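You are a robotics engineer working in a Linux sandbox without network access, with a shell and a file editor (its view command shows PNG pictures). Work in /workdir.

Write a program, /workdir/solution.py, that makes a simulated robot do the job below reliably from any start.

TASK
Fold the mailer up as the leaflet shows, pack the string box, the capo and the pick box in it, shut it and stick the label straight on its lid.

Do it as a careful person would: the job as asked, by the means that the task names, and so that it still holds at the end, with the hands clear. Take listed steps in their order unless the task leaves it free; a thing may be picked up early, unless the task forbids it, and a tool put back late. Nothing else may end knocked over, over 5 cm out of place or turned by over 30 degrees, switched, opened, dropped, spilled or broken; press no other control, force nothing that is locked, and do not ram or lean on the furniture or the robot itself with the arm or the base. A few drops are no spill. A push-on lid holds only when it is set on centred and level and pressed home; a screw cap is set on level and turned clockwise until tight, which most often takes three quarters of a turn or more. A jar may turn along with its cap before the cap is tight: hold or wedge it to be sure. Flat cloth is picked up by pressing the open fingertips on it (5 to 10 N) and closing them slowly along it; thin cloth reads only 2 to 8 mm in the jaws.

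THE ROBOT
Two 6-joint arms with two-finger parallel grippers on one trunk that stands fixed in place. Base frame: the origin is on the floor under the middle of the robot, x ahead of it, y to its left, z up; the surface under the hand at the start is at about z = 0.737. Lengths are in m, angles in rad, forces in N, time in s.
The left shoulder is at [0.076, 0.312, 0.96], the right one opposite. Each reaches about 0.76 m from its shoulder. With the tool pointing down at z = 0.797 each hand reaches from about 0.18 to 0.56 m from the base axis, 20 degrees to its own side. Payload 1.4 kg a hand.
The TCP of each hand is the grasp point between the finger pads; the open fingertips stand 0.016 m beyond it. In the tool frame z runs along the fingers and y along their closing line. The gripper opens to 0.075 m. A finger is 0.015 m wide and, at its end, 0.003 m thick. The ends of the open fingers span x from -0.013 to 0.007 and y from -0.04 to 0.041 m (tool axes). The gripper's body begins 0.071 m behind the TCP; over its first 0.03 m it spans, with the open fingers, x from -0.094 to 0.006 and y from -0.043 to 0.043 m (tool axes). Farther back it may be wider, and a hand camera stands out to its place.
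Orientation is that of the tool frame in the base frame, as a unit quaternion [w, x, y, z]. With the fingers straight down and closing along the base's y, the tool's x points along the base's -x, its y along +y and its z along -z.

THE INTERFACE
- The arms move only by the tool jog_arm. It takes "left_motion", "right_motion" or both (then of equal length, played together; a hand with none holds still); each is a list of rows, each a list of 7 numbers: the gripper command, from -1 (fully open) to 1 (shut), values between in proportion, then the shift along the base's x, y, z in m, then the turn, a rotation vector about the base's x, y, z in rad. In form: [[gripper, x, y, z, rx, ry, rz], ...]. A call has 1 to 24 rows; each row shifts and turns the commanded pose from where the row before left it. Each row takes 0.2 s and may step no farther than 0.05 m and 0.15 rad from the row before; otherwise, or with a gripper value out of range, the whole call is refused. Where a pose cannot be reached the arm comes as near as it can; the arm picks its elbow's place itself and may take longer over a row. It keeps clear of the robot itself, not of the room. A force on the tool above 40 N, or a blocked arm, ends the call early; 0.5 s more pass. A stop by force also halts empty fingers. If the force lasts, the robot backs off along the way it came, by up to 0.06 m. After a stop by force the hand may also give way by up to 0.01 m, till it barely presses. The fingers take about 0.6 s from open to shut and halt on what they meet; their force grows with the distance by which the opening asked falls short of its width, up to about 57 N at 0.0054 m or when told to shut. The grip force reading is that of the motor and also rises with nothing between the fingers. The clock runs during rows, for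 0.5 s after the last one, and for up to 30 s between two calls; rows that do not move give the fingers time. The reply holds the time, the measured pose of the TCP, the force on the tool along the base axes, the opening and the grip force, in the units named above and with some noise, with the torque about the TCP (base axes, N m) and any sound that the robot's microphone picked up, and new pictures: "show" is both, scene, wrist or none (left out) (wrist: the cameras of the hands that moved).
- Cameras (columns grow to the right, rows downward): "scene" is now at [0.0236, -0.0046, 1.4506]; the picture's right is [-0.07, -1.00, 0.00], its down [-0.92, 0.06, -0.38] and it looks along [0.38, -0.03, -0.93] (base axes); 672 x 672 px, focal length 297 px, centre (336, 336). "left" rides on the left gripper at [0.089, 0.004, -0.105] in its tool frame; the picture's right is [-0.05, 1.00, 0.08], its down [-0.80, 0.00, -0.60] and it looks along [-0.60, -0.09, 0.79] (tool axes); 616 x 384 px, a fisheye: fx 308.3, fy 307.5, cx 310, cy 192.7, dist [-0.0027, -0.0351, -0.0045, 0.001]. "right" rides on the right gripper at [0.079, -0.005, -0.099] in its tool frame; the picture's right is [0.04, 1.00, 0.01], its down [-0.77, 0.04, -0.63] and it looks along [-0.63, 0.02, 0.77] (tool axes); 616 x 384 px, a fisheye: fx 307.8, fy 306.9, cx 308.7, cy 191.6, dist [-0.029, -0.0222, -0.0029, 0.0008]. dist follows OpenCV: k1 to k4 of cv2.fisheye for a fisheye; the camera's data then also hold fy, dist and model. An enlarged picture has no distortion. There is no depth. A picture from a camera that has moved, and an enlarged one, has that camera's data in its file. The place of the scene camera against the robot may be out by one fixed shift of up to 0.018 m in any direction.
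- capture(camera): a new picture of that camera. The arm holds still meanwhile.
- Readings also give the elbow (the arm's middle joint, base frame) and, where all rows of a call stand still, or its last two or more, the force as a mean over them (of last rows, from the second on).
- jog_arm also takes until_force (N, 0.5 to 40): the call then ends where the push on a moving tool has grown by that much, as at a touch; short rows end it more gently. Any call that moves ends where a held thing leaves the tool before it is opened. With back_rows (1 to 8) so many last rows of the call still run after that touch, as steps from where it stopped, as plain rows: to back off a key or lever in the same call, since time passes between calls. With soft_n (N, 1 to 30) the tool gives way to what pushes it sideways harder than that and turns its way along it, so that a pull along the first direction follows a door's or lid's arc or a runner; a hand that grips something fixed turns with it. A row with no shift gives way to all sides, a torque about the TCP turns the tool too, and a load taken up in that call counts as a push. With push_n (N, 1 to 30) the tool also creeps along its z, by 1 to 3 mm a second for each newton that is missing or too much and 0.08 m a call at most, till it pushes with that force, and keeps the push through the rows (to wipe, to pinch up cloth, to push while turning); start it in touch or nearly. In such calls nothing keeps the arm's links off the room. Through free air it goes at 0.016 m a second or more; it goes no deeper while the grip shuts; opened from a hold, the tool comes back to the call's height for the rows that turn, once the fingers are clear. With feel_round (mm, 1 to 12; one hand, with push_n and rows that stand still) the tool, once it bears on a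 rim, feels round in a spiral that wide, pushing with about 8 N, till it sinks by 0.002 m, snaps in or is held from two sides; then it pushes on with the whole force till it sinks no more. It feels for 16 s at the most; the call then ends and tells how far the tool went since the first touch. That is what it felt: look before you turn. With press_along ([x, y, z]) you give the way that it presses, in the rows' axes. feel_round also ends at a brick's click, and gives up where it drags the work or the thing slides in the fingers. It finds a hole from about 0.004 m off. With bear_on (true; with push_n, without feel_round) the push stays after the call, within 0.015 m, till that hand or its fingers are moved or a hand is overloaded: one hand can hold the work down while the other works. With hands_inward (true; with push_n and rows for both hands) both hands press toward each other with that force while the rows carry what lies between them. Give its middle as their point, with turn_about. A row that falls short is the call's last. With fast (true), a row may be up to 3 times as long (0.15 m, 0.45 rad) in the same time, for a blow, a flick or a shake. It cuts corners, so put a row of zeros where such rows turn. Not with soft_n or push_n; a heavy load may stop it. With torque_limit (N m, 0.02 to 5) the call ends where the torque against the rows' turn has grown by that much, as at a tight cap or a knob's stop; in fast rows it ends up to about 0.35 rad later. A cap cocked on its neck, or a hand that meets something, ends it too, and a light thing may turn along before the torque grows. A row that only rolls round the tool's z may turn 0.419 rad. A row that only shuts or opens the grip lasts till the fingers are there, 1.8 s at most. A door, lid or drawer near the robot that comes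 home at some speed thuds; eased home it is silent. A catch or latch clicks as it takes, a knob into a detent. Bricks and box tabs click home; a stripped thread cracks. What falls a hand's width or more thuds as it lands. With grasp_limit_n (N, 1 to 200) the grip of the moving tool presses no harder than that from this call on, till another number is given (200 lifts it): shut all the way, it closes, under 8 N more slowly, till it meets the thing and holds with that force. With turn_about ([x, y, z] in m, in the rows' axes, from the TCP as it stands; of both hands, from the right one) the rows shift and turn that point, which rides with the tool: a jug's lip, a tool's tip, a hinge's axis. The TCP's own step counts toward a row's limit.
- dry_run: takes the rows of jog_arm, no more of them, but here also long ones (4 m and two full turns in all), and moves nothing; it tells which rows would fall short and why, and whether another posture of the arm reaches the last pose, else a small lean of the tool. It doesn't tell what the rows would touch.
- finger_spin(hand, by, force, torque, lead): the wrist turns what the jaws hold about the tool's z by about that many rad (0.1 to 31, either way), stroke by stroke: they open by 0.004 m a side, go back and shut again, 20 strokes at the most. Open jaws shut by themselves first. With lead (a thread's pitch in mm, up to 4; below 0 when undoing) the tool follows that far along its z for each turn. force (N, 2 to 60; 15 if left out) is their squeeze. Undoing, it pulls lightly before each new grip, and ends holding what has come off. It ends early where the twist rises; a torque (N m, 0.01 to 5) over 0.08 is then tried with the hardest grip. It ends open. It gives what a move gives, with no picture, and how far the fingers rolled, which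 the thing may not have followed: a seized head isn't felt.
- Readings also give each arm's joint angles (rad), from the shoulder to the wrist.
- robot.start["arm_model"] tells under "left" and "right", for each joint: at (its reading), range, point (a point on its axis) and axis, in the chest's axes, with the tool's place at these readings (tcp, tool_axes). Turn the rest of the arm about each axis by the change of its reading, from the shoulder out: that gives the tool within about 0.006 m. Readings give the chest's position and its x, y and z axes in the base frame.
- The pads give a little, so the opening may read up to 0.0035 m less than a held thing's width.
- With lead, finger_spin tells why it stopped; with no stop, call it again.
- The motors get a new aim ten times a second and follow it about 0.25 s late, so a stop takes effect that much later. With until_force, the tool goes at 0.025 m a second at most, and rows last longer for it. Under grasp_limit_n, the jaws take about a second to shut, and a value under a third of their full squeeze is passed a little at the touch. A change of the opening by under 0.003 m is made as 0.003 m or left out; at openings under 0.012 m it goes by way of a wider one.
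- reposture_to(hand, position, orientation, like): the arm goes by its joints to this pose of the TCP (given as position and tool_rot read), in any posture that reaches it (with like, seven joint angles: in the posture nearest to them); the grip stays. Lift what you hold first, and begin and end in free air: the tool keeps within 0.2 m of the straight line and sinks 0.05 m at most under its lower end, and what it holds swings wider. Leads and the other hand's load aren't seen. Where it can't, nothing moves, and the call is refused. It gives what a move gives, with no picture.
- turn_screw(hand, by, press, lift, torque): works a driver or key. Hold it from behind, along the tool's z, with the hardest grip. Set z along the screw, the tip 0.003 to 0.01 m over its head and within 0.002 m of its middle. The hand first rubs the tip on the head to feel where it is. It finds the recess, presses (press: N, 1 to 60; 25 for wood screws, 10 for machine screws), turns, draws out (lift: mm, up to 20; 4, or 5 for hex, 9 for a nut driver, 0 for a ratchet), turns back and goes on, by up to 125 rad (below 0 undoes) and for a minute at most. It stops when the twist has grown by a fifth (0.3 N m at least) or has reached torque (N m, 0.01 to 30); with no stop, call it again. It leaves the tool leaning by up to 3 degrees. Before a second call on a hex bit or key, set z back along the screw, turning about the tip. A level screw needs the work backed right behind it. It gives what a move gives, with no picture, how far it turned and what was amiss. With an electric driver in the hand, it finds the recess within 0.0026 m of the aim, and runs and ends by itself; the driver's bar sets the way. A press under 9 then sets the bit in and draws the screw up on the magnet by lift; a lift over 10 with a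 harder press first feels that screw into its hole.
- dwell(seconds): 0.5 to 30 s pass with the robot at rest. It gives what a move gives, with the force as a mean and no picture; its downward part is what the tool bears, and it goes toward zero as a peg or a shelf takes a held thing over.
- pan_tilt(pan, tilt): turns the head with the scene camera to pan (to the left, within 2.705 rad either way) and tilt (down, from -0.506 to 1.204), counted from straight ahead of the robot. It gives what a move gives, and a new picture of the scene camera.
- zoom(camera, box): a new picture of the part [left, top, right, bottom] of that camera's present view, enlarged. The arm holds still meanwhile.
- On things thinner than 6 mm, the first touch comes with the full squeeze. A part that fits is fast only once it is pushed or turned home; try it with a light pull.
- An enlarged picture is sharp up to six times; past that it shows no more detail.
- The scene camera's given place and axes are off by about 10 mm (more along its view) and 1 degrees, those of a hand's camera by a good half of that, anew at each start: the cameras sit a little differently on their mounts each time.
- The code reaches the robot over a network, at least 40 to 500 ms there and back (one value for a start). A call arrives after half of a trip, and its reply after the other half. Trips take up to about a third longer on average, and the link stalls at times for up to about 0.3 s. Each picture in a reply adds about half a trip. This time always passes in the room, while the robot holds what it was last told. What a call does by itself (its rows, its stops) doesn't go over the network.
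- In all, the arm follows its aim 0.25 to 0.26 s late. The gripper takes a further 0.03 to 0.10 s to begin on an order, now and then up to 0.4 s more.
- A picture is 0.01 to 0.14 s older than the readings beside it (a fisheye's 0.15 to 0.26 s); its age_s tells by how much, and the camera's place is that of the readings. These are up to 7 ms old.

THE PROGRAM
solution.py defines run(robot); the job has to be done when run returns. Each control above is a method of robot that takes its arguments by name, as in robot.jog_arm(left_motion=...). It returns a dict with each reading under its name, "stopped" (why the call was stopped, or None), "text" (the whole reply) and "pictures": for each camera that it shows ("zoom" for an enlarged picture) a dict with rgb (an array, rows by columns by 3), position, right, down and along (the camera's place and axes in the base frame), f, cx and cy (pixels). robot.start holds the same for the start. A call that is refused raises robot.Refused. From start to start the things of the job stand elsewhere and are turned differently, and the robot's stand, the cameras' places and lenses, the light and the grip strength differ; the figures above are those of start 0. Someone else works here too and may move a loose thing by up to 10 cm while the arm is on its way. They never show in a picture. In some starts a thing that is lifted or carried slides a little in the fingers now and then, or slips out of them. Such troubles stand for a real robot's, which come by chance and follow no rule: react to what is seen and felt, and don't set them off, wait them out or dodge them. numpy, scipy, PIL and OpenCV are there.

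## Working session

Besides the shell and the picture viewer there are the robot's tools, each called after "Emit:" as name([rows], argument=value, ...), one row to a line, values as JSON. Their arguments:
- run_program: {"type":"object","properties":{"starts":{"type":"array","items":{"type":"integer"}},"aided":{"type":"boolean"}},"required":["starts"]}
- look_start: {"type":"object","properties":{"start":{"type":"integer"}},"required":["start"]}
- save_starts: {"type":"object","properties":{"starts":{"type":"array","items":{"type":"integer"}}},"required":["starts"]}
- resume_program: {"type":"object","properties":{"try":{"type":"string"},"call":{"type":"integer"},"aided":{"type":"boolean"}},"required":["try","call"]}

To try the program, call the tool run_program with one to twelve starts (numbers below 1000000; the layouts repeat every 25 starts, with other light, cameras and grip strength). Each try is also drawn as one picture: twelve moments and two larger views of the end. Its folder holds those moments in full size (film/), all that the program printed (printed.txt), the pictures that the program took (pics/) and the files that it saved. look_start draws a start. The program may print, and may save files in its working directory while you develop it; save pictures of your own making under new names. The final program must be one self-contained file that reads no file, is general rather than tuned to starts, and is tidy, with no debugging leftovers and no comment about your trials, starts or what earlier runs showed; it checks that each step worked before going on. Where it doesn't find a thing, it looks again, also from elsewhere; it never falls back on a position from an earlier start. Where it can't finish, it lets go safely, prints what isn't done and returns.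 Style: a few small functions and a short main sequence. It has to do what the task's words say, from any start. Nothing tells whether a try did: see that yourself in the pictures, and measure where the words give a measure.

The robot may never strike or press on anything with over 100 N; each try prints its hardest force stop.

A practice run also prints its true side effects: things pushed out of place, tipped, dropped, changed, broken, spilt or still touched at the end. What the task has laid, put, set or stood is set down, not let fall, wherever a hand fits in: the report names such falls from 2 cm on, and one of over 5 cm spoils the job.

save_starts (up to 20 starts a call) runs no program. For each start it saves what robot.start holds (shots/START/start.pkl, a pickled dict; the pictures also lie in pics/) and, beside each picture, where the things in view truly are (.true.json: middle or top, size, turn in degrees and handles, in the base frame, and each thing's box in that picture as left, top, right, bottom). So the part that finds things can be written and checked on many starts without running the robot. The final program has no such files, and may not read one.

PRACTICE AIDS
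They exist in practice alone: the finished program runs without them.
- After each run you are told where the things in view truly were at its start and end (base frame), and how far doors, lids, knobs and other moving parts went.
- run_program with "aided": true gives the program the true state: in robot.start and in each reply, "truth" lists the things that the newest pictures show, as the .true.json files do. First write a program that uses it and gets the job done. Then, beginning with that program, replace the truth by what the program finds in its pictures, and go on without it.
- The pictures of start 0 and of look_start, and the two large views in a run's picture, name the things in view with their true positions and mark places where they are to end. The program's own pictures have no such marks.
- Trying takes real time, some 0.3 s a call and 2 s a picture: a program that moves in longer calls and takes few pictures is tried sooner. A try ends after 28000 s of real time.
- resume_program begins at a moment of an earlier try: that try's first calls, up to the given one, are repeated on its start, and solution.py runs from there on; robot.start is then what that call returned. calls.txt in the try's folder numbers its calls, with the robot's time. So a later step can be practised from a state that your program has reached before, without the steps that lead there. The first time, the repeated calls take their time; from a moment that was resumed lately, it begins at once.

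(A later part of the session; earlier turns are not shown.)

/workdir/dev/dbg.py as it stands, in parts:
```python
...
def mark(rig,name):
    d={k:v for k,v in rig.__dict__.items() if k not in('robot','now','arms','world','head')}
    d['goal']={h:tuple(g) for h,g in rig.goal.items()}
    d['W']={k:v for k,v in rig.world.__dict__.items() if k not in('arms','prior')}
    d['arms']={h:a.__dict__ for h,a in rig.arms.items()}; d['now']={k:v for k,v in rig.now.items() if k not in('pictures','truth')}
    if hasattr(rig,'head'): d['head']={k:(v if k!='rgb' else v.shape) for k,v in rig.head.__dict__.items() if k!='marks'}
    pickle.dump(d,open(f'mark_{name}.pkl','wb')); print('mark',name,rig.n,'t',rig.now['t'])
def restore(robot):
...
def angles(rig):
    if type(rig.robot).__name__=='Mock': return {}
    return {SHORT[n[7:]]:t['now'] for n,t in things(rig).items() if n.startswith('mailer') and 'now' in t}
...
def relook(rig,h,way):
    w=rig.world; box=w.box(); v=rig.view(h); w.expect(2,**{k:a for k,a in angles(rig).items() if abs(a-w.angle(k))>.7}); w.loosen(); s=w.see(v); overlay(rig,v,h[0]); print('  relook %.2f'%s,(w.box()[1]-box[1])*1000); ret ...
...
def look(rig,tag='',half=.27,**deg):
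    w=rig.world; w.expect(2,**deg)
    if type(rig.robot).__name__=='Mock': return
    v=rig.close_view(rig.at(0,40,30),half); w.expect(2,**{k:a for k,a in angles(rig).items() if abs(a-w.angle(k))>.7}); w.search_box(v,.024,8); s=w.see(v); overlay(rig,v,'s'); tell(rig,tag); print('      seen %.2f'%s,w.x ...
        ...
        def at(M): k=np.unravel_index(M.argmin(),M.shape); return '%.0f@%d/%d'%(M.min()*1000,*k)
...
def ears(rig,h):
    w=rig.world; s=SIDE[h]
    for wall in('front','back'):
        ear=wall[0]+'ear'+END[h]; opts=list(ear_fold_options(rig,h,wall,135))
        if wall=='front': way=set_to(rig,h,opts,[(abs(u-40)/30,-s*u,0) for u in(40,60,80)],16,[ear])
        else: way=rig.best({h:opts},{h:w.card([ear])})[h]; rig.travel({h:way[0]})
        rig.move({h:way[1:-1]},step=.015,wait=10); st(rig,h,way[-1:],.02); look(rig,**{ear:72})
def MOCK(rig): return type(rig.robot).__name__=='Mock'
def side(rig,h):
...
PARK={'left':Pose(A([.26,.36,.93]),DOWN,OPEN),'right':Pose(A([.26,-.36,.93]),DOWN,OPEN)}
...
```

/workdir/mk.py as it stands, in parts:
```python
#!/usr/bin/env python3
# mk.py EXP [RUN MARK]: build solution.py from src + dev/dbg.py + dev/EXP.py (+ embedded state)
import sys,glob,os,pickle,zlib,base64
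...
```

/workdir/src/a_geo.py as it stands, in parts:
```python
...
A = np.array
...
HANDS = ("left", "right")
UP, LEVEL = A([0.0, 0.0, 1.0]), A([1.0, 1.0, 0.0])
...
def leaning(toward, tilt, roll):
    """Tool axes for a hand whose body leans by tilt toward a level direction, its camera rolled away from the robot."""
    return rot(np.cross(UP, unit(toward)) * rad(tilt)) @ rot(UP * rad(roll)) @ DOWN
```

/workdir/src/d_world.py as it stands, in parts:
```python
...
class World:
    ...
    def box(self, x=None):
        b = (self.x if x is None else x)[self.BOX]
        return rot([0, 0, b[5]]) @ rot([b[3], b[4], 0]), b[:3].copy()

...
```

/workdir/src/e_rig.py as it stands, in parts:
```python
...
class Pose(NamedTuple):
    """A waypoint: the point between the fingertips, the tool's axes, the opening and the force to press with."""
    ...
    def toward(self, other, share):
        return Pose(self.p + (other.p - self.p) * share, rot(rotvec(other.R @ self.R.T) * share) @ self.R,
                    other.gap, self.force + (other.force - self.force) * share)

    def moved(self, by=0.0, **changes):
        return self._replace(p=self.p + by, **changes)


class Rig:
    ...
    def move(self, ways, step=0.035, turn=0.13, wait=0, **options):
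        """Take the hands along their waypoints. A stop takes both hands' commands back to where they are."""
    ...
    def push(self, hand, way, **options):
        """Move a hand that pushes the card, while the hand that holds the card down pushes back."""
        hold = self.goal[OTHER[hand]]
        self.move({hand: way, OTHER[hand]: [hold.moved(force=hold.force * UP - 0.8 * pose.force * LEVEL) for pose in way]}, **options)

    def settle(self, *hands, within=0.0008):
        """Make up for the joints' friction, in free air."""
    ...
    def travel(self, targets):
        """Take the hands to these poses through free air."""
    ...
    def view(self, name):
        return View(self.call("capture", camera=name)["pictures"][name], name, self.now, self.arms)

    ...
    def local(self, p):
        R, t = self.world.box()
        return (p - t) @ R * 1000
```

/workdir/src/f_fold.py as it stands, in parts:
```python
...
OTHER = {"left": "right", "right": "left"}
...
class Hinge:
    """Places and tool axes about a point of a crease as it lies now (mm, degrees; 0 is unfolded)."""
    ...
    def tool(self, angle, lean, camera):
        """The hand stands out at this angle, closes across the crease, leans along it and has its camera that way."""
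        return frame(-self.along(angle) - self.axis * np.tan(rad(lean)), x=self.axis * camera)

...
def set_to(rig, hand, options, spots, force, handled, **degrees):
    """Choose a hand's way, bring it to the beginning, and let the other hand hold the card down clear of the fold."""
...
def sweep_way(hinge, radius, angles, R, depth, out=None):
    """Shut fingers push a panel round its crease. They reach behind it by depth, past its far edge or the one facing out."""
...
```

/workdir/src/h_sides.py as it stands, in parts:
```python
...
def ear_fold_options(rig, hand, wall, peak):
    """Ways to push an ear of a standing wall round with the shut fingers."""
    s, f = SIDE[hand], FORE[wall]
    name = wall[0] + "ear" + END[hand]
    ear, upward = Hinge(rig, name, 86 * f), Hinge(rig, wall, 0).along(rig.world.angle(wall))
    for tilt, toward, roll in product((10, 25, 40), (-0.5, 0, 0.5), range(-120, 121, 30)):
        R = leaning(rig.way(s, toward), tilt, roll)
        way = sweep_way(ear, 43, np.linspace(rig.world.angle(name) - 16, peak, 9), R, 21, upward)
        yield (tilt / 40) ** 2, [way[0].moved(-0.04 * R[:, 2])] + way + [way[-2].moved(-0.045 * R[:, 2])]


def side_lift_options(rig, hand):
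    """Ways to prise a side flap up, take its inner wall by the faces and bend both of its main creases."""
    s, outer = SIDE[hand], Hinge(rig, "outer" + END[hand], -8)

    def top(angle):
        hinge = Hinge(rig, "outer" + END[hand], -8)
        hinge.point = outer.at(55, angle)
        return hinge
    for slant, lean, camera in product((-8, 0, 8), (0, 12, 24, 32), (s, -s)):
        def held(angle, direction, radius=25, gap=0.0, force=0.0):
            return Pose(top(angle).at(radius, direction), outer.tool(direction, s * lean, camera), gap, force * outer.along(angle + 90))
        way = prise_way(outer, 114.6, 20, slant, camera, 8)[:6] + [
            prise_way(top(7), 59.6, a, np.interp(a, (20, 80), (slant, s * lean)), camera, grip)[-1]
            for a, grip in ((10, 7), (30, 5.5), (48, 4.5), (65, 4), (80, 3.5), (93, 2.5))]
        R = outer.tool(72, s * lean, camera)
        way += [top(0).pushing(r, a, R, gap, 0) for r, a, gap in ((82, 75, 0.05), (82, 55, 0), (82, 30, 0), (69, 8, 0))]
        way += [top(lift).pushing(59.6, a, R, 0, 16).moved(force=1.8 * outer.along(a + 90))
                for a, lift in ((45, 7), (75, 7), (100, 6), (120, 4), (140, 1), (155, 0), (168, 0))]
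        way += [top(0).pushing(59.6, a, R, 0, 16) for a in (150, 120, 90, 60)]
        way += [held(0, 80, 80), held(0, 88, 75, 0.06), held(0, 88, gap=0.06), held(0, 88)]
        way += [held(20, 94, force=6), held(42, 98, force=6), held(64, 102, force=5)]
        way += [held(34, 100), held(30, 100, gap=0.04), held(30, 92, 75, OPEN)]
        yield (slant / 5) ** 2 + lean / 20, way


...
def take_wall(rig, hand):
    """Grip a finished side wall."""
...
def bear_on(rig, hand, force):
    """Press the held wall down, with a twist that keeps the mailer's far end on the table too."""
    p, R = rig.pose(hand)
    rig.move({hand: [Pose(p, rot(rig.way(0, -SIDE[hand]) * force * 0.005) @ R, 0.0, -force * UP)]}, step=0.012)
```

Emit:
resume_program(try="062_start13", call=270, aided=true)

```text
start 13: the program crashed; ended at 465 s after 27 calls; force stops 0; side effects: pa mailer left side is still touched; pa mailer left inner is still touched; picture: runs/068_start13/film.png
truly, at the start (base frame, m): mailer middle [0.399, 0.083, 0.751], turned -89.0 degrees; string box middle [0.335, 0.376, 0.764], turned -79.0 degrees; mailer inside top [0.403, 0.083, 0.753], turned -89.0 degrees; capo middle [0.419, 0.398, 0.765], turned -76.0 degrees; pick box middle [0.491, 0.401, 0.765], turned -145.0 degrees; label middle [0.572, -0.274, 0.825], turned -74.0 degrees; mailer right front ear middle [0.313, -0.04, 0.751], turned to -0.0 degrees (shut 90.0, open 0.0); mailer left inner wall middle [0.397, 0.27, 0.751], turned to 0.0 degrees (shut 90.0, open 0.0); mailer left wall top middle [0.398, 0.24, 0.751], turned to 0.0 degrees (shut 90.0, open 0.0); mailer front wall middle [0.31, 0.082, 0.751], turned to 0.0 degrees (shut 90.0, open 0.0); mailer left front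 ear middle [0.31, 0.204, 0.751], turned to -0.0 degrees (shut 90.0, open 0.0); mailer left outer wall middle [0.398, 0.209, 0.751], turned to 0.0 degrees (shut 90.0, open 0.0); spares tray middle [0.419, 0.398, 0.755], turned -76.0 degrees; mailer right outer wall middle [0.4, -0.043, 0.751], turned to 0.0 degrees (shut 90.0, open 0.0); mailer right wall top middle [0.401, -0.074, 0.751], turned to 0.0 degrees (shut 90.0, open 0.0); mailer right inner wall middle [0.401, -0.104, 0.751], turned to 0.0 degrees (shut 90.0, open 0.0)
truly, at the end (base frame, m): mailer middle [0.434, 0.104, 0.751], turned -94.0 degrees; string box middle [0.335, 0.376, 0.764], turned -79.0 degrees; mailer inside top [0.438, 0.103, 0.753], turned -94.0 degrees; capo middle [0.419, 0.398, 0.765], turned -76.0 degrees; pick box middle [0.491, 0.401, 0.765], turned -145.0 degrees; label middle [0.572, -0.274, 0.825], turned -74.0 degrees; mailer left front ear middle [0.405, 0.201, 0.779], turned to 90.0 degrees (shut 90.0, open 0.0); mailer left inner wall middle [0.44, 0.195, 0.779], turned to 88.2 degrees (shut 90.0, open 0.0); mailer left outer wall middle [0.441, 0.202, 0.779], turned to 90.4 degrees (shut 90.0, open 0.0); mailer left wall top middle [0.44, 0.198, 0.806], turned to 92.3 degrees (shut 90.0, open 0.0); mailer left back ear middle [0.476, 0.196, 0.779], turned to 90.0 degrees (shut 90.0, open 0.0); mailer right inner wall middle [0.423, -0.045, 0.79], turned to 1.3 degrees (shut 90.0, open 0.0); mailer right front ear middle [0.389, 0.003, 0.779], turned to 70.6 degrees (shut 90.0, open 0.0); mailer right lid wing middle [0.488, -0.008, 0.868], turned to 0.2 degrees (shut 90.0, open 0.0); mailer right wall top middle [0.423, -0.049, 0.76], turned to 89.9 degrees (shut 90.0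, open 0.0); mailer front wall middle [0.371, 0.108, 0.778], turned to 87.3 degrees (shut 90.0, open 0.0)
truly, parts that move: mailer right front ear turns from 90 (shut) to 0 (open) degrees: -0 at the start, -0 to 102.7 on the way, 70.6 at the end; mailer left inner wall turns from 90 (shut) to 0 (open) degrees: 0 at the start, 0 to 95.1 on the way, 88.2 at the end; mailer left wall top turns from 90 (shut) to 0 (open) degrees: 0 at the start, 0 to 92.3 on the way, 92.3 at the end; mailer front wall turns from 90 (shut) to 0 (open) degrees: 0 at the start, 0 to 88.1 on the way, 87.3 at the end; mailer left front ear turns from 90 (shut) to 0 (open) degrees: -0 at the start, -0 to 90 on the way, 90 at the end; mailer left outer wall turns from 90 (shut) to 0 (open) degrees: 0 at the start, 0 to 90.5 on the way, 90.4 at the end; mailer right outer wall turns from 90 (shut) to 0 (open) degrees: 0 at the start, 0 to 18 on the way, 18 at the end; mailer right wall top turns from 90 (shut) to 0 (open) degrees: 0 at the start, -0.3 to 157.6 on the way, 89.9 at the end
  plan cost 1.9 room 19 0.0s l d1.8 [-95 -45  76] tilt 20@-90 cam@-90
  275  box [435 110 751 -93   0] bearR=69 fearL=90 fearR=71 innerL=93 outerL=90 topL=88
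      seen 0.88 [432.6 105.6 751.2] -94.3
mark held 275 t 420.4
  plan cost 12.6 room 19 0.0s r d4.2 [195  -8  25] tilt 10@-53 cam@-91
  why r 0 cost 12.5 d4.2 slack 689@15/2 table 8@2/3 robot 19@0/28 card -2@22/6 | [147  -8  50] tilt 36@-64 cam@-101 > [143  -8 104] tilt 32@-93 cam@-89
  relook 0.93 [-1.2  0.   0. ]
off [228 -15   5] F [ 2 -3  7] lag [-6  7  5] g0.0  286   front=88 topR=26
top [128 -14  12] F [ 6 -3 10] lag [-13  -1  -8] g0.0  289   bearR=103 fearR=103 innerR=10 topR=158
over [158 -14  22] F [ 1 -1  0] lag [-3  6  5] g59.8  291   bearL=90 bearR=69 fearR=71 innerR=2 topR=91
pinch [154 -13  22] F [0 0 1] lag [0 5 4] g2.2  293   topR=86
mark pinched 293 t 456.0
lift [143.4 -16.   53.2] F [ 7  0 -8] lag [-63  13  42] g2.2  295  box [434 104 757 -94   3] bearR=72 fearR=73 innerL=88 innerR=-2 outerR=18 topL=92 topR=90
open [148.2 -15.3  94.1] F [-1  1  0] lag [-5  7 10] g74.6  297  box [434 104 751 -94   0] fearR=71 innerR=1
Traceback (most recent call last):
  File "solution.py", line 1233, in run
    side(rig,R); bear_on(rig,L,0); rig.move({L:[rig.goal[L].moved(gap=.04),rig.goal[L].moved(-.06*rig.goal[L].R[:,2],gap=.04)]},step=.015)
    ~~~~^^^^^^^
  File "solution.py", line 1217, in side
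    sp(rig,h,way[34:],.012,'open'); assert MOCK(rig) or angles(rig)[flap[0]]>15; look(rig,**{flap[0]:28,flap[1]:66}); mark(rig,'lifted')
                                                        ~~~~~~~~~~~^^^^^^^^^
KeyError: 'outerR'
```

```bash
cd /workdir && python3 - <<'E'
s=open('src/h_sides.py').read()
s=s.replace('''[held(20, 94, force=6), held(42, 98, force=6), held(64, 102, force=5)]''','''[held(20, 94, force=4.5), held(42, 98, force=4.5), held(62, 102, force=4)]''')
open('src/h_sides.py','w').write(s)
s=open('dev/dbg.py').read()
s=s.replace("angles(rig)[flap[0]]>15","angles(rig).get(flap[0],20)>15")
s=s.replace("ear_fold_options(rig,h,wall,135)","ear_fold_options(rig,h,wall,170)")
s=s.replace("if wall=='front': way=set_to(rig,h,opts","if wall=='front' and not rig.goal[OTHER[h]].force.any(): way=set_to(rig,h,opts")
s=s.replace("look(rig,**{ear:72})","look(rig,**{ear:90})")
open('dev/dbg.py','w').write(s)
E
cat > dev/x20.py <<'E'
def run(robot):
    rig=restore(robot); w=rig.world; L,R=HANDS
    take_wall(rig,L); bear_on(rig,L,22); look(rig); mark(rig,'held'); ears(rig,R); mark(rig,'ears')
    side(rig,R); bear_on(rig,L,0); rig.move({L:[rig.goal[L].moved(gap=.04),rig.goal[L].moved(-.06*rig.goal[L].R[:,2],gap=.04)]},step=.015)
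    rig.travel(PARK); look(rig); mark(rig,'tray')
E
./mo x20 062 moved
```

```text
resume 062_start13 call 258
  plan cost 1.9 room 19 0.0s l d1.8 [-95 -45  76] tilt 20@-90 cam@-90
  plan cost 1.4 room 19 0.1s r d0.4 [ 135 -119   60] tilt 25@-0 cam@-143
  plan cost 30.9 room 19 0.0s r d1.0 [146  95  54] tilt 40@-27 cam@40
  why r 0 cost 30.9 d1.0 slack 539@0/5 table 30@1/2 robot 19@0/28 card -14@1/22 | [116  24  28] tilt 40@-27 cam@40 > [87 23 62] tilt 40@-27 cam@40
  plan cost 5.7 room 19 0.0s r d4.2 [195  -8  25] tilt 10@-53 cam@-91
  plan cost 5.7 room 19 0.0s r d2.1 [131 -32  69] tilt 28@-81 cam@-93
mock calls 84 t 138.19999999999987
```

```bash
cd /workdir && python3 - <<'E'
s=open('src/h_sides.py').read()
a=s.index('    for tilt, toward, roll in product((10, 25, 40)'); b=s.index('def side_lift_options')
s=s[:a]+'''    for first, last, roll in product(((25, 0), (45, 0), (45, 0.4)), ((20, 0), (30, -1), (30, -4), (42, -1.5)), range(-120, 121, 30)):
        way = []
        for angle in np.linspace(rig.world.angle(name) - 16, peak, 10):
            a, b = (Pose(UP, leaning(rig.way(s, toward * (f > 0)), tilt, roll)) for tilt, toward in (first, last))
            way += sweep_way(ear, 43, [angle], a.toward(b, np.interp(angle, (30, 130), (0, 1))).R, 21, upward)
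        yield (first[0] / 40) ** 2 + (last[0] / 40) ** 2, [way[0].moved(-0.04 * way[0].R[:, 2])] + way + [way[-3].moved(-0.045 * way[-3].R[:, 2])]


'''+s[b:]
open('src/h_sides.py','w').write(s)
E
./mo x20 062 moved
```

```text
resume 062_start13 call 258
  plan cost 1.9 room 19 0.0s l d1.8 [-95 -45  76] tilt 20@-90 cam@-90
  plan cost 1.5 room 19 0.1s r d0.6 [ 135 -119   60] tilt 25@-0 cam@-143
  plan cost 28.0 room 16 0.1s r d2.4 [153 101  52] tilt 45@-0 cam@-136
  why r 0 cost 27.8 d2.4 slack 388@11/5 table 15@1/22 robot 19@0/28 card -15@10/23 | [106  21  28] tilt 39@-30 cam@-141 > [90  2 62] tilt 42@-55 cam@-145
  plan cost 5.7 room 19 0.0s r d4.2 [195  -8  25] tilt 10@-53 cam@-91
  plan cost 5.7 room 19 0.0s r d2.1 [131 -32  69] tilt 28@-81 cam@-93
mock calls 83 t 133.49999999999991
```

Emit:
resume_program(try="062_start13", call=258, aided=true)

```text
start 13: the program crashed; ended at 452 s after 33 calls; force stops 0; side effects: pa mailer left side is still touched; pa mailer left inner is still touched; picture: runs/069_start13/film.png
truly, at the start (base frame, m): mailer middle [0.399, 0.083, 0.751], turned -89.0 degrees; string box middle [0.335, 0.376, 0.764], turned -79.0 degrees; mailer inside top [0.403, 0.083, 0.753], turned -89.0 degrees; capo middle [0.419, 0.398, 0.765], turned -76.0 degrees; pick box middle [0.491, 0.401, 0.765], turned -145.0 degrees; label middle [0.572, -0.274, 0.825], turned -74.0 degrees; mailer right front ear middle [0.313, -0.04, 0.751], turned to -0.0 degrees (shut 90.0, open 0.0); mailer left inner wall middle [0.397, 0.27, 0.751], turned to 0.0 degrees (shut 90.0, open 0.0); mailer left wall top middle [0.398, 0.24, 0.751], turned to 0.0 degrees (shut 90.0, open 0.0); mailer front wall middle [0.31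, 0.082, 0.751], turned to 0.0 degrees (shut 90.0, open 0.0); mailer left front ear middle [0.31, 0.204, 0.751], turned to -0.0 degrees (shut 90.0, open 0.0); mailer left outer wall middle [0.398, 0.209, 0.751], turned to 0.0 degrees (shut 90.0, open 0.0); spares tray middle [0.419, 0.398, 0.755], turned -76.0 degrees; mailer right outer wall middle [0.4, -0.043, 0.751], turned to 0.0 degrees (shut 90.0, open 0.0); mailer right wall top middle [0.401, -0.074, 0.751], turned to 0.0 degrees (shut 90.0, open 0.0); mailer right inner wall middle [0.401, -0.104, 0.751], turned to 0.0 degrees (shut 90.0, open 0.0)
truly, at the end (base frame, m): mailer middle [0.441, 0.106, 0.751], turned -93.0 degrees; string box middle [0.335, 0.376, 0.764], turned -79.0 degrees; mailer inside top [0.445, 0.106, 0.753], turned -93.0 degrees; capo middle [0.419, 0.398, 0.765], turned -76.0 degrees; pick box middle [0.491, 0.401, 0.765], turned -145.0 degrees; label middle [0.572, -0.274, 0.825], turned -74.0 degrees; mailer left front ear middle [0.41, 0.203, 0.778], turned to 90.0 degrees (shut 90.0, open 0.0); mailer left inner wall middle [0.445, 0.198, 0.779], turned to 89.4 degrees (shut 90.0, open 0.0); mailer left outer wall middle [0.445, 0.204, 0.779], turned to 90.5 degrees (shut 90.0, open 0.0); mailer left wall top middle [0.445, 0.2, 0.806], turned to 91.2 degrees (shut 90.0, open 0.0); mailer right wall top middle [0.433, -0.05, 0.751], turned to 0.0 degrees (shut 90.0, open 0.0); mailer right inner wall middle [0.432, -0.081, 0.751], turned to 0.2 degrees (shut 90.0, open 0.0); mailer right outer wall middle [0.435, -0.02, 0.751], turned to -0.0 degrees (shut 90.0, open 0.0); mailer right front ear middle [0.401, 0.017, 0.778], turned to 97.4 degrees (shut 90.0, open 0.0); mailer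 right back ear middle [0.472, 0.008, 0.778], turned to 85.3 degrees (shut 90.0, open 0.0); mailer front wall middle [0.378, 0.109, 0.778], turned to 87.9 degrees (shut 90.0, open 0.0)
truly, parts that move: mailer right front ear turns from 90 (shut) to 0 (open) degrees: -0 at the start, -7.7 to 171.9 on the way, 97.4 at the end; mailer left inner wall turns from 90 (shut) to 0 (open) degrees: 0 at the start, 0 to 96.2 on the way, 89.4 at the end; mailer left wall top turns from 90 (shut) to 0 (open) degrees: 0 at the start, 0 to 91.2 on the way, 91.2 at the end; mailer front wall turns from 90 (shut) to 0 (open) degrees: 0 at the start, 0 to 87.9 on the way, 87.9 at the end; mailer left front ear turns from 90 (shut) to 0 (open) degrees: -0 at the start, -0 to 90 on the way, 90 at the end; mailer left outer wall turns from 90 (shut) to 0 (open) degrees: 0 at the start, 0 to 90.5 on the way, 90.5 at the end; mailer right outer wall turns from 90 (shut) to 0 (open) degrees: 0 at the start, 0 to 1 on the way, -0 at the end; mailer right wall top turns from 90 (shut) to 0 (open) degrees: 0 at the start, -0.3 to 0 on the way, 0 at the end
  plan cost 1.9 room 19 0.0s l d1.8 [-95 -45  76] tilt 20@-90 cam@-90
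  262  box [439 108 751 -94   0] back=88 fearL=90 front=88 innerL=93 lid=6 outerL=90 topL=87
      seen 0.83 [437.1 102.8 751.2] -94.8
mark held 262 t 388.9
  plan cost 1.7 room 19 0.1s r d0.6 [ 135 -119   60] tilt 25@0 cam@-143
 [ 95 -35  61] F [0 0 0] lag [-5 10 10] g0.0  267   bearL=90 fearR=98
  268   
      seen 0.88 [437.2 102.6 751.2] -94.8
  plan cost 30.7 room 16 0.1s r d2.4 [154 100  52] tilt 45@0 cam@-135
  why r 0 cost 30.4 d2.4 slack 398@11/5 table 15@1/22 robot 19@0/28 feeder 19@0/22 card -16@10/23 | [106  21  28] tilt 39@-30 cam@-140 > [89  2 61] tilt 42@-55 cam@-145
 [92 -5 51] F [-2  0 -1] lag [-3  6 11] g0.0  273   bearR=85
  274   
      seen 0.89 [437.1 102.5 751.2] -94.8
mark ears 274 t 416.3
  plan cost 5.4 room 19 0.0s r d4.2 [195  -8  25] tilt 10@-53 cam@-91
  relook 0.89 [-0.9 -0.8 -0. ]
off [226 -14   5] F [ 1 -1  3] lag [-4  5  5] g0.0  284  box [441 106 751 -93   0] innerL=90 topL=91
top [119 -19   7] F [ 2 -1  4] lag [-4  4 -3] g0.0  287   
over [158 -15  21] F [1 0 1] lag [-3  7  5] g60.2  289   
pinch [158 -14  21] F [0 1 0] lag [-4  6  6] g0.0  291   
Traceback (most recent call last):
  File "solution.py", line 1235, in run
    side(rig,R); bear_on(rig,L,0); rig.move({L:[rig.goal[L].moved(gap=.04),rig.goal[L].moved(-.06*rig.goal[L].R[:,2],gap=.04)]},step=.015)
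    ~~~~^^^^^^^
  File "solution.py", line 1218, in side
    st(rig,h,way[12:16],.02,'off'); st(rig,h,way[16:23],.012,'top',wait=15); st(rig,h,way[23:30],.02,'over'); st(rig,h,way[30:31],.012,'pinch',wait=3); assert MOCK(rig) or rig.gap(h)>.001; mark(rig,'pinched'); sp(rig,h,way[31:34],.01,'lift',wait=12)
                                                                                                                                                               ^^^^^^^^^^^^^^^^^^^^^^^^^^^^
AssertionError
```

```bash
cd /workdir && cat > dev/x21.py <<'E'
def run(robot):
    rig=restore(robot); w=rig.world; L,R=HANDS; h=R
    first=True
    for ang,slant,down,grip,split in((84,0,4,7,0),(84,-8,4,7,0),(84,8,4,7,0),(90,0,4,7,0),(96,0,4,7,0),(78,0,4,7,0),(84,0,7,7,0),(84,-8,7,7,0),(84,0,4,5,0),(84,16,4,7,0),(84,-16,4,7,0),(70,0,6,7,0)):
        hinge=Hinge(rig,'outerR',-4); Rt=hinge.tool(ang,slant,1)
        finger=Rt[:,1]*np.sign(Rt[:,1]@hinge.flat)*0.01
        def pose(r,height,inward=0.,lift=0.): return Pose(hinge.at(114.6+r,0)+UP*(height-1.4)/1000-finger*(1 if ang<90 else 0)+hinge.flat*(0 if ang<90 else .003),Rt,.02 if ang<80 else .05 if ang<90 else 0,lift*UP-inward*hinge.flat).moved(-finger*1.5*(80<ang<90))
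        if first: rig.travel({h:pose(7,22)}); relook(rig,h,[]); first=False; hinge=Hinge(rig,'outerR',-4)
        rig.move({h:[pose(7,8),pose(5,4)]},step=.01)
        rig.push(h,[pose(5,-3),pose(5,-2,0,-down)],step=.004); z0=rig.local(rig.pose(h)[0]-(pose(0,0).p-rig.at(0,0)))
        rig.push(h,[pose(-1,-2,grip,-down)],step=.004); z1=rig.local(rig.pose(h)[0]-(pose(0,0).p-rig.at(0,0)))
        rig.push(h,[pose(-1,6,grip,1)],step=.004); z2=rig.local(rig.pose(h)[0]-(pose(0,0).p-rig.at(0,0))); rig.view(h)
        print(ang,slant,down,grip,z0[::2],z1[::2],z2[::2],angles(rig).get('outerR'))
        rig.push(h,[pose(2,2),pose(7,8)],step=.012)
E
./mo x21 069 ears
```

```text
resume 069_start13 call 274
mock calls 74 t 86.5
```

Emit:
resume_program(try="069_start13", call=274, aided=true)

```text
start 13: the program ran to its end; ended at 524 s after 74 calls; force stops 0; side effects: pa mailer left side is still touched; pa mailer left inner is still touched; picture: runs/070_start13/film.png
truly, at the start (base frame, m): mailer middle [0.399, 0.083, 0.751], turned -89.0 degrees; string box middle [0.335, 0.376, 0.764], turned -79.0 degrees; mailer inside top [0.403, 0.083, 0.753], turned -89.0 degrees; capo middle [0.419, 0.398, 0.765], turned -76.0 degrees; pick box middle [0.491, 0.401, 0.765], turned -145.0 degrees; label middle [0.572, -0.274, 0.825], turned -74.0 degrees; mailer right front ear middle [0.313, -0.04, 0.751], turned to -0.0 degrees (shut 90.0, open 0.0); mailer left inner wall middle [0.397, 0.27, 0.751], turned to 0.0 degrees (shut 90.0, open 0.0); mailer left wall top middle [0.398, 0.24, 0.751], turned to 0.0 degrees (shut 90.0, open 0.0); mailer front wall middle [0.31, 0.082, 0.751], turned to 0.0 degrees (shut 90.0, open 0.0); mailer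 left front ear middle [0.31, 0.204, 0.751], turned to -0.0 degrees (shut 90.0, open 0.0); mailer left outer wall middle [0.398, 0.209, 0.751], turned to 0.0 degrees (shut 90.0, open 0.0); spares tray middle [0.419, 0.398, 0.755], turned -76.0 degrees; mailer right outer wall middle [0.4, -0.043, 0.751], turned to 0.0 degrees (shut 90.0, open 0.0); mailer right wall top middle [0.401, -0.074, 0.751], turned to 0.0 degrees (shut 90.0, open 0.0); mailer right inner wall middle [0.401, -0.104, 0.751], turned to 0.0 degrees (shut 90.0, open 0.0)
truly, at the end (base frame, m): mailer middle [0.44, 0.106, 0.751], turned -93.0 degrees; string box middle [0.335, 0.376, 0.764], turned -79.0 degrees; mailer inside top [0.444, 0.106, 0.753], turned -93.0 degrees; capo middle [0.419, 0.398, 0.765], turned -76.0 degrees; pick box middle [0.491, 0.401, 0.765], turned -145.0 degrees; label middle [0.572, -0.274, 0.825], turned -74.0 degrees; mailer left front ear middle [0.41, 0.203, 0.778], turned to 89.9 degrees (shut 90.0, open 0.0); mailer right inner wall middle [0.43, -0.081, 0.752], turned to 0.0 degrees (shut 90.0, open 0.0); mailer left inner wall middle [0.445, 0.197, 0.779], turned to 89.5 degrees (shut 90.0, open 0.0); mailer left outer wall middle [0.446, 0.204, 0.779], turned to 90.5 degrees (shut 90.0, open 0.0); mailer left wall top middle [0.445, 0.2, 0.806], turned to 91.1 degrees (shut 90.0, open 0.0); mailer right wall top middle [0.432, -0.051, 0.751], turned to -0.0 degrees (shut 90.0, open 0.0); mailer left back ear middle [0.481, 0.199, 0.778], turned to 89.9 degrees (shut 90.0, open 0.0); mailer right outer wall middle [0.433, -0.02, 0.751], turned to 0.4 degrees (shut 90.0, open 0.0); mailer front wall middle [0.378, 0.109, 0.778], turned to 88.0 degrees (shut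 90.0, open 0.0); mailer right front ear middle [0.4, 0.017, 0.778], turned to 97.4 degrees (shut 90.0, open 0.0)
truly, parts that move: mailer right front ear turns from 90 (shut) to 0 (open) degrees: -0 at the start, -7.6 to 171.9 on the way, 97.4 at the end; mailer left inner wall turns from 90 (shut) to 0 (open) degrees: 0 at the start, 0 to 95.3 on the way, 89.5 at the end; mailer left wall top turns from 90 (shut) to 0 (open) degrees: 0 at the start, 0 to 91.1 on the way, 91.1 at the end; mailer front wall turns from 90 (shut) to 0 (open) degrees: 0 at the start, 0 to 88 on the way, 88 at the end; mailer left front ear turns from 90 (shut) to 0 (open) degrees: -0 at the start, -0 to 90 on the way, 89.9 at the end; mailer left outer wall turns from 90 (shut) to 0 (open) degrees: 0 at the start, 0 to 90.5 on the way, 90.5 at the end; mailer right outer wall turns from 90 (shut) to 0 (open) degrees: 0 at the start, 0 to 1.6 on the way, 0.4 at the end; mailer right wall top turns from 90 (shut) to 0 (open) degrees: 0 at the start, -0.3 to 1.2 on the way, -0 at the end
  relook 0.93 [-0.9 -0.5 -0. ]
84 0 4 7 [ 9.6 -3.7] [-3.9 -2.4] [-4.1 -0.2] 0.4
84 -8 4 7 [ 8.9 -3.2] [-2.7 -2.1] [-3.   2.9] 1.6
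84 8 4 7 [11.2 -2.1] [-2.6 -0.9] [-2.7  1.6] 0.5
90 0 4 7 [ 7.6 -3. ] [-2.8 -1.8] [-3.   0.1] 0.1
96 0 4 7 [ 8.7 -2.5] [-2.8 -2.5] [-2.5  0.4] 0.1
78 0 4 7 [22.3 -2.8] [19.4 -2.9] [18.8 -0.4] 0.6
84 0 7 7 [49.7 -4.2] [46.5 -3.6] [46.4 -0.7] -0.0
84 -8 7 7 [49.6 -3.7] [46.7 -3.8] [45.8  1.4] -0.0
84 0 4 5 [48.9 -1.2] [46.6 -0.8] [-20.9   5.4] 0.0
84 16 4 7 [10.2 -1. ] [-0.8  0.5] [-0.9  1.7] -0.0
84 -16 4 7 [ 7.5 -2.7] [-2.9 -2.5] [-3.2  0.5] 0.5
70 0 6 7 [ 4.7 -2.6] [-2.  -1.4] [-2.9  1.1] 0.3
```

```bash
cd /workdir && cat > dev/x21.py <<'E'
def run(robot):
    rig=restore(robot); w=rig.world; L,R=HANDS; h=R
    first=True
    for ang,slant,down,grip,wait in((84,-8,4,8,0),(84,-8,4,8,3),(84,0,4,8,0),(84,0,2,8,2),(84,8,2,8,2),(84,-8,2,8,2),(84,0,6,10,2),(78,0,3,8,2),(84,0,2,5,2),(84,16,3,8,2),(84,-16,3,8,2),(70,0,3,8,2)):
        hinge=Hinge(rig,'outerR',-4); Rt=hinge.tool(ang,slant,1)
        finger=Rt[:,1]*np.sign(Rt[:,1]@hinge.flat)*0.025
        def pose(r,height,inward=0.,lift=0.): return Pose(hinge.at(114.6+r,0)+UP*(height-1.4)/1000-finger,Rt,.05,lift*UP-inward*hinge.flat)
        def z(): return rig.local(rig.pose(h)[0]-(pose(0,0).p-rig.at(0,0)))[::2],(A(rig.now[h+'_wrist_force'])@w.box()[0]).round()[::2].astype(int)
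        if first: rig.travel({h:pose(7,22)}); relook(rig,h,[]); first=False; hinge=Hinge(rig,'outerR',-4)
        rig.move({h:[pose(7,15),pose(4,4)]},step=.01); rig.settle(h,within=.0012)
        rig.push(h,[pose(4,-4),pose(4,-2,0,-down)],step=.004); z0=z()
        rig.push(h,[pose(-1,-2,grip,-down)],step=.004,wait=wait); z1=z()
        rig.push(h,[pose(-1,7,grip,1)],step=.004); z2=z(); rig.view(h)
        print(ang,slant,down,grip,wait,*z0,*z1,*z2,angles(rig).get('outerR'))
        rig.push(h,[pose(2,8),pose(7,15),pose(-15,15),pose(-15,0,0,-3),pose(-15,15)],step=.012)
E
./mo x21 069 ears
```

```text
resume 069_start13 call 274
mock calls 74 t 107.69999999999995
```

Emit:
resume_program(try="069_start13", call=274, aided=true)

```text
start 13: the program ran to its end; ended at 562 s after 93 calls; force stops 0; side effects: pa mailer left side is still touched; pa mailer left inner is still touched; picture: runs/071_start13/film.png
truly, at the start (base frame, m): mailer middle [0.399, 0.083, 0.751], turned -89.0 degrees; string box middle [0.335, 0.376, 0.764], turned -79.0 degrees; mailer inside top [0.403, 0.083, 0.753], turned -89.0 degrees; capo middle [0.419, 0.398, 0.765], turned -76.0 degrees; pick box middle [0.491, 0.401, 0.765], turned -145.0 degrees; label middle [0.572, -0.274, 0.825], turned -74.0 degrees; mailer right front ear middle [0.313, -0.04, 0.751], turned to -0.0 degrees (shut 90.0, open 0.0); mailer left inner wall middle [0.397, 0.27, 0.751], turned to 0.0 degrees (shut 90.0, open 0.0); mailer left wall top middle [0.398, 0.24, 0.751], turned to 0.0 degrees (shut 90.0, open 0.0); mailer front wall middle [0.31, 0.082, 0.751], turned to 0.0 degrees (shut 90.0, open 0.0); mailer left front ear middle [0.31, 0.204, 0.751], turned to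 -0.0 degrees (shut 90.0, open 0.0); mailer left outer wall middle [0.398, 0.209, 0.751], turned to 0.0 degrees (shut 90.0, open 0.0); spares tray middle [0.419, 0.398, 0.755], turned -76.0 degrees; mailer right outer wall middle [0.4, -0.043, 0.751], turned to 0.0 degrees (shut 90.0, open 0.0); mailer right wall top middle [0.401, -0.074, 0.751], turned to 0.0 degrees (shut 90.0, open 0.0); mailer right inner wall middle [0.401, -0.104, 0.751], turned to 0.0 degrees (shut 90.0, open 0.0)
truly, at the end (base frame, m): mailer middle [0.441, 0.106, 0.751], turned -93.0 degrees; string box middle [0.335, 0.376, 0.764], turned -79.0 degrees; mailer inside top [0.445, 0.106, 0.753], turned -93.0 degrees; capo middle [0.419, 0.398, 0.765], turned -76.0 degrees; pick box middle [0.491, 0.401, 0.765], turned -145.0 degrees; label middle [0.572, -0.274, 0.825], turned -74.0 degrees; mailer left front ear middle [0.411, 0.203, 0.778], turned to 89.9 degrees (shut 90.0, open 0.0); mailer right inner wall middle [0.433, -0.081, 0.751], turned to 0.1 degrees (shut 90.0, open 0.0); mailer left inner wall middle [0.446, 0.198, 0.779], turned to 89.9 degrees (shut 90.0, open 0.0); mailer left outer wall middle [0.446, 0.204, 0.779], turned to 90.5 degrees (shut 90.0, open 0.0); mailer left wall top middle [0.446, 0.201, 0.806], turned to 90.6 degrees (shut 90.0, open 0.0); mailer right wall top middle [0.434, -0.05, 0.751], turned to -0.1 degrees (shut 90.0, open 0.0); mailer right outer wall middle [0.435, -0.02, 0.751], turned to 0.0 degrees (shut 90.0, open 0.0); mailer left back ear middle [0.481, 0.2, 0.778], turned to 89.9 degrees (shut 90.0, open 0.0); mailer right front ear middle [0.402, 0.017, 0.778], turned to 97.5 degrees (shut 90.0, open 0.0); mailer front wall middle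 [0.379, 0.109, 0.778], turned to 88.0 degrees (shut 90.0, open 0.0)
truly, parts that move: mailer right front ear turns from 90 (shut) to 0 (open) degrees: -0 at the start, -0 to 97.5 on the way, 97.5 at the end; mailer left inner wall turns from 90 (shut) to 0 (open) degrees: 0 at the start, 0 to 92.9 on the way, 89.9 at the end; mailer left wall top turns from 90 (shut) to 0 (open) degrees: 0 at the start, 0 to 90.6 on the way, 90.6 at the end; mailer front wall turns from 90 (shut) to 0 (open) degrees: 0 at the start, 0 to 88 on the way, 88 at the end; mailer left front ear turns from 90 (shut) to 0 (open) degrees: -0 at the start, -0 to 90 on the way, 89.9 at the end; mailer left outer wall turns from 90 (shut) to 0 (open) degrees: 0 at the start, 0 to 90.5 on the way, 90.5 at the end; mailer right outer wall turns from 90 (shut) to 0 (open) degrees: 0 at the start, 0 to 3.1 on the way, 0 at the end; mailer right wall top turns from 90 (shut) to 0 (open) degrees: 0 at the start, -0.3 to 2.3 on the way, -0.1 at the end
  relook 0.93 [-1.7 -1.3  0. ]
84 -8 4 8 0 [ 4.8 -2.6] [0 5] [-5.7 -2. ] [7 3] [-6.3  8.6] [5 0] 3.1
84 -8 4 8 3 [ 4.5 -2.6] [-1  4] [-5.3 -1.5] [5 2] [-5.8  9.3] [6 0] 3.0
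84 0 4 8 0 [ 5.1 -3.1] [-1  7] [-5.3 -1.9] [7 4] [-6.1  5.7] [8 0] 2.6
84 0 2 8 2 [ 4.3 -2.9] [1 4] [-5.6 -1.3] [8 2] [-6.   7.5] [ 6 -1] 2.7
84 8 2 8 2 [ 3.  -1.1] [0 4] [-5.5  0. ] [6 0] [-22.8  10.3] [ 6 -3] 0.6
84 -8 2 8 2 [ 3.8 -2.3] [1 4] [-5.9 -1.5] [7 0] [-6.5  5.8] [ 6 -1] 2.5
84 0 6 10 2 [ 4.4 -3.3] [-2  7] [-6.2 -2.1] [9 6] [-6.8  9.2] [8 0] 2.9
78 0 3 8 2 [ 5.3 -2.5] [-1  6] [-5.4 -1.5] [7 6] [-5.9  4. ] [7 0] 2.1
84 0 2 5 2 [ 3.9 -2.6] [1 4] [-4.4 -1.7] [4 2] [-4.4  6.6] [ 5 -1] 2.9
84 16 3 8 2 [4.5 0.3] [-2  7] [-5.4  1.3] [7 3] [-5.9  5.7] [ 8 -1] 1.5
84 -16 3 8 2 [ 2.7 -2.2] [-2  6] [-4.9 -1.5] [6 4] [-5.6  6.3] [ 6 -1] 2.6
70 0 3 8 2 [ 4.5 -2. ] [0 5] [-4.3 -0.7] [7 3] [-5.1  7.2] [ 6 -1] 2.0
```

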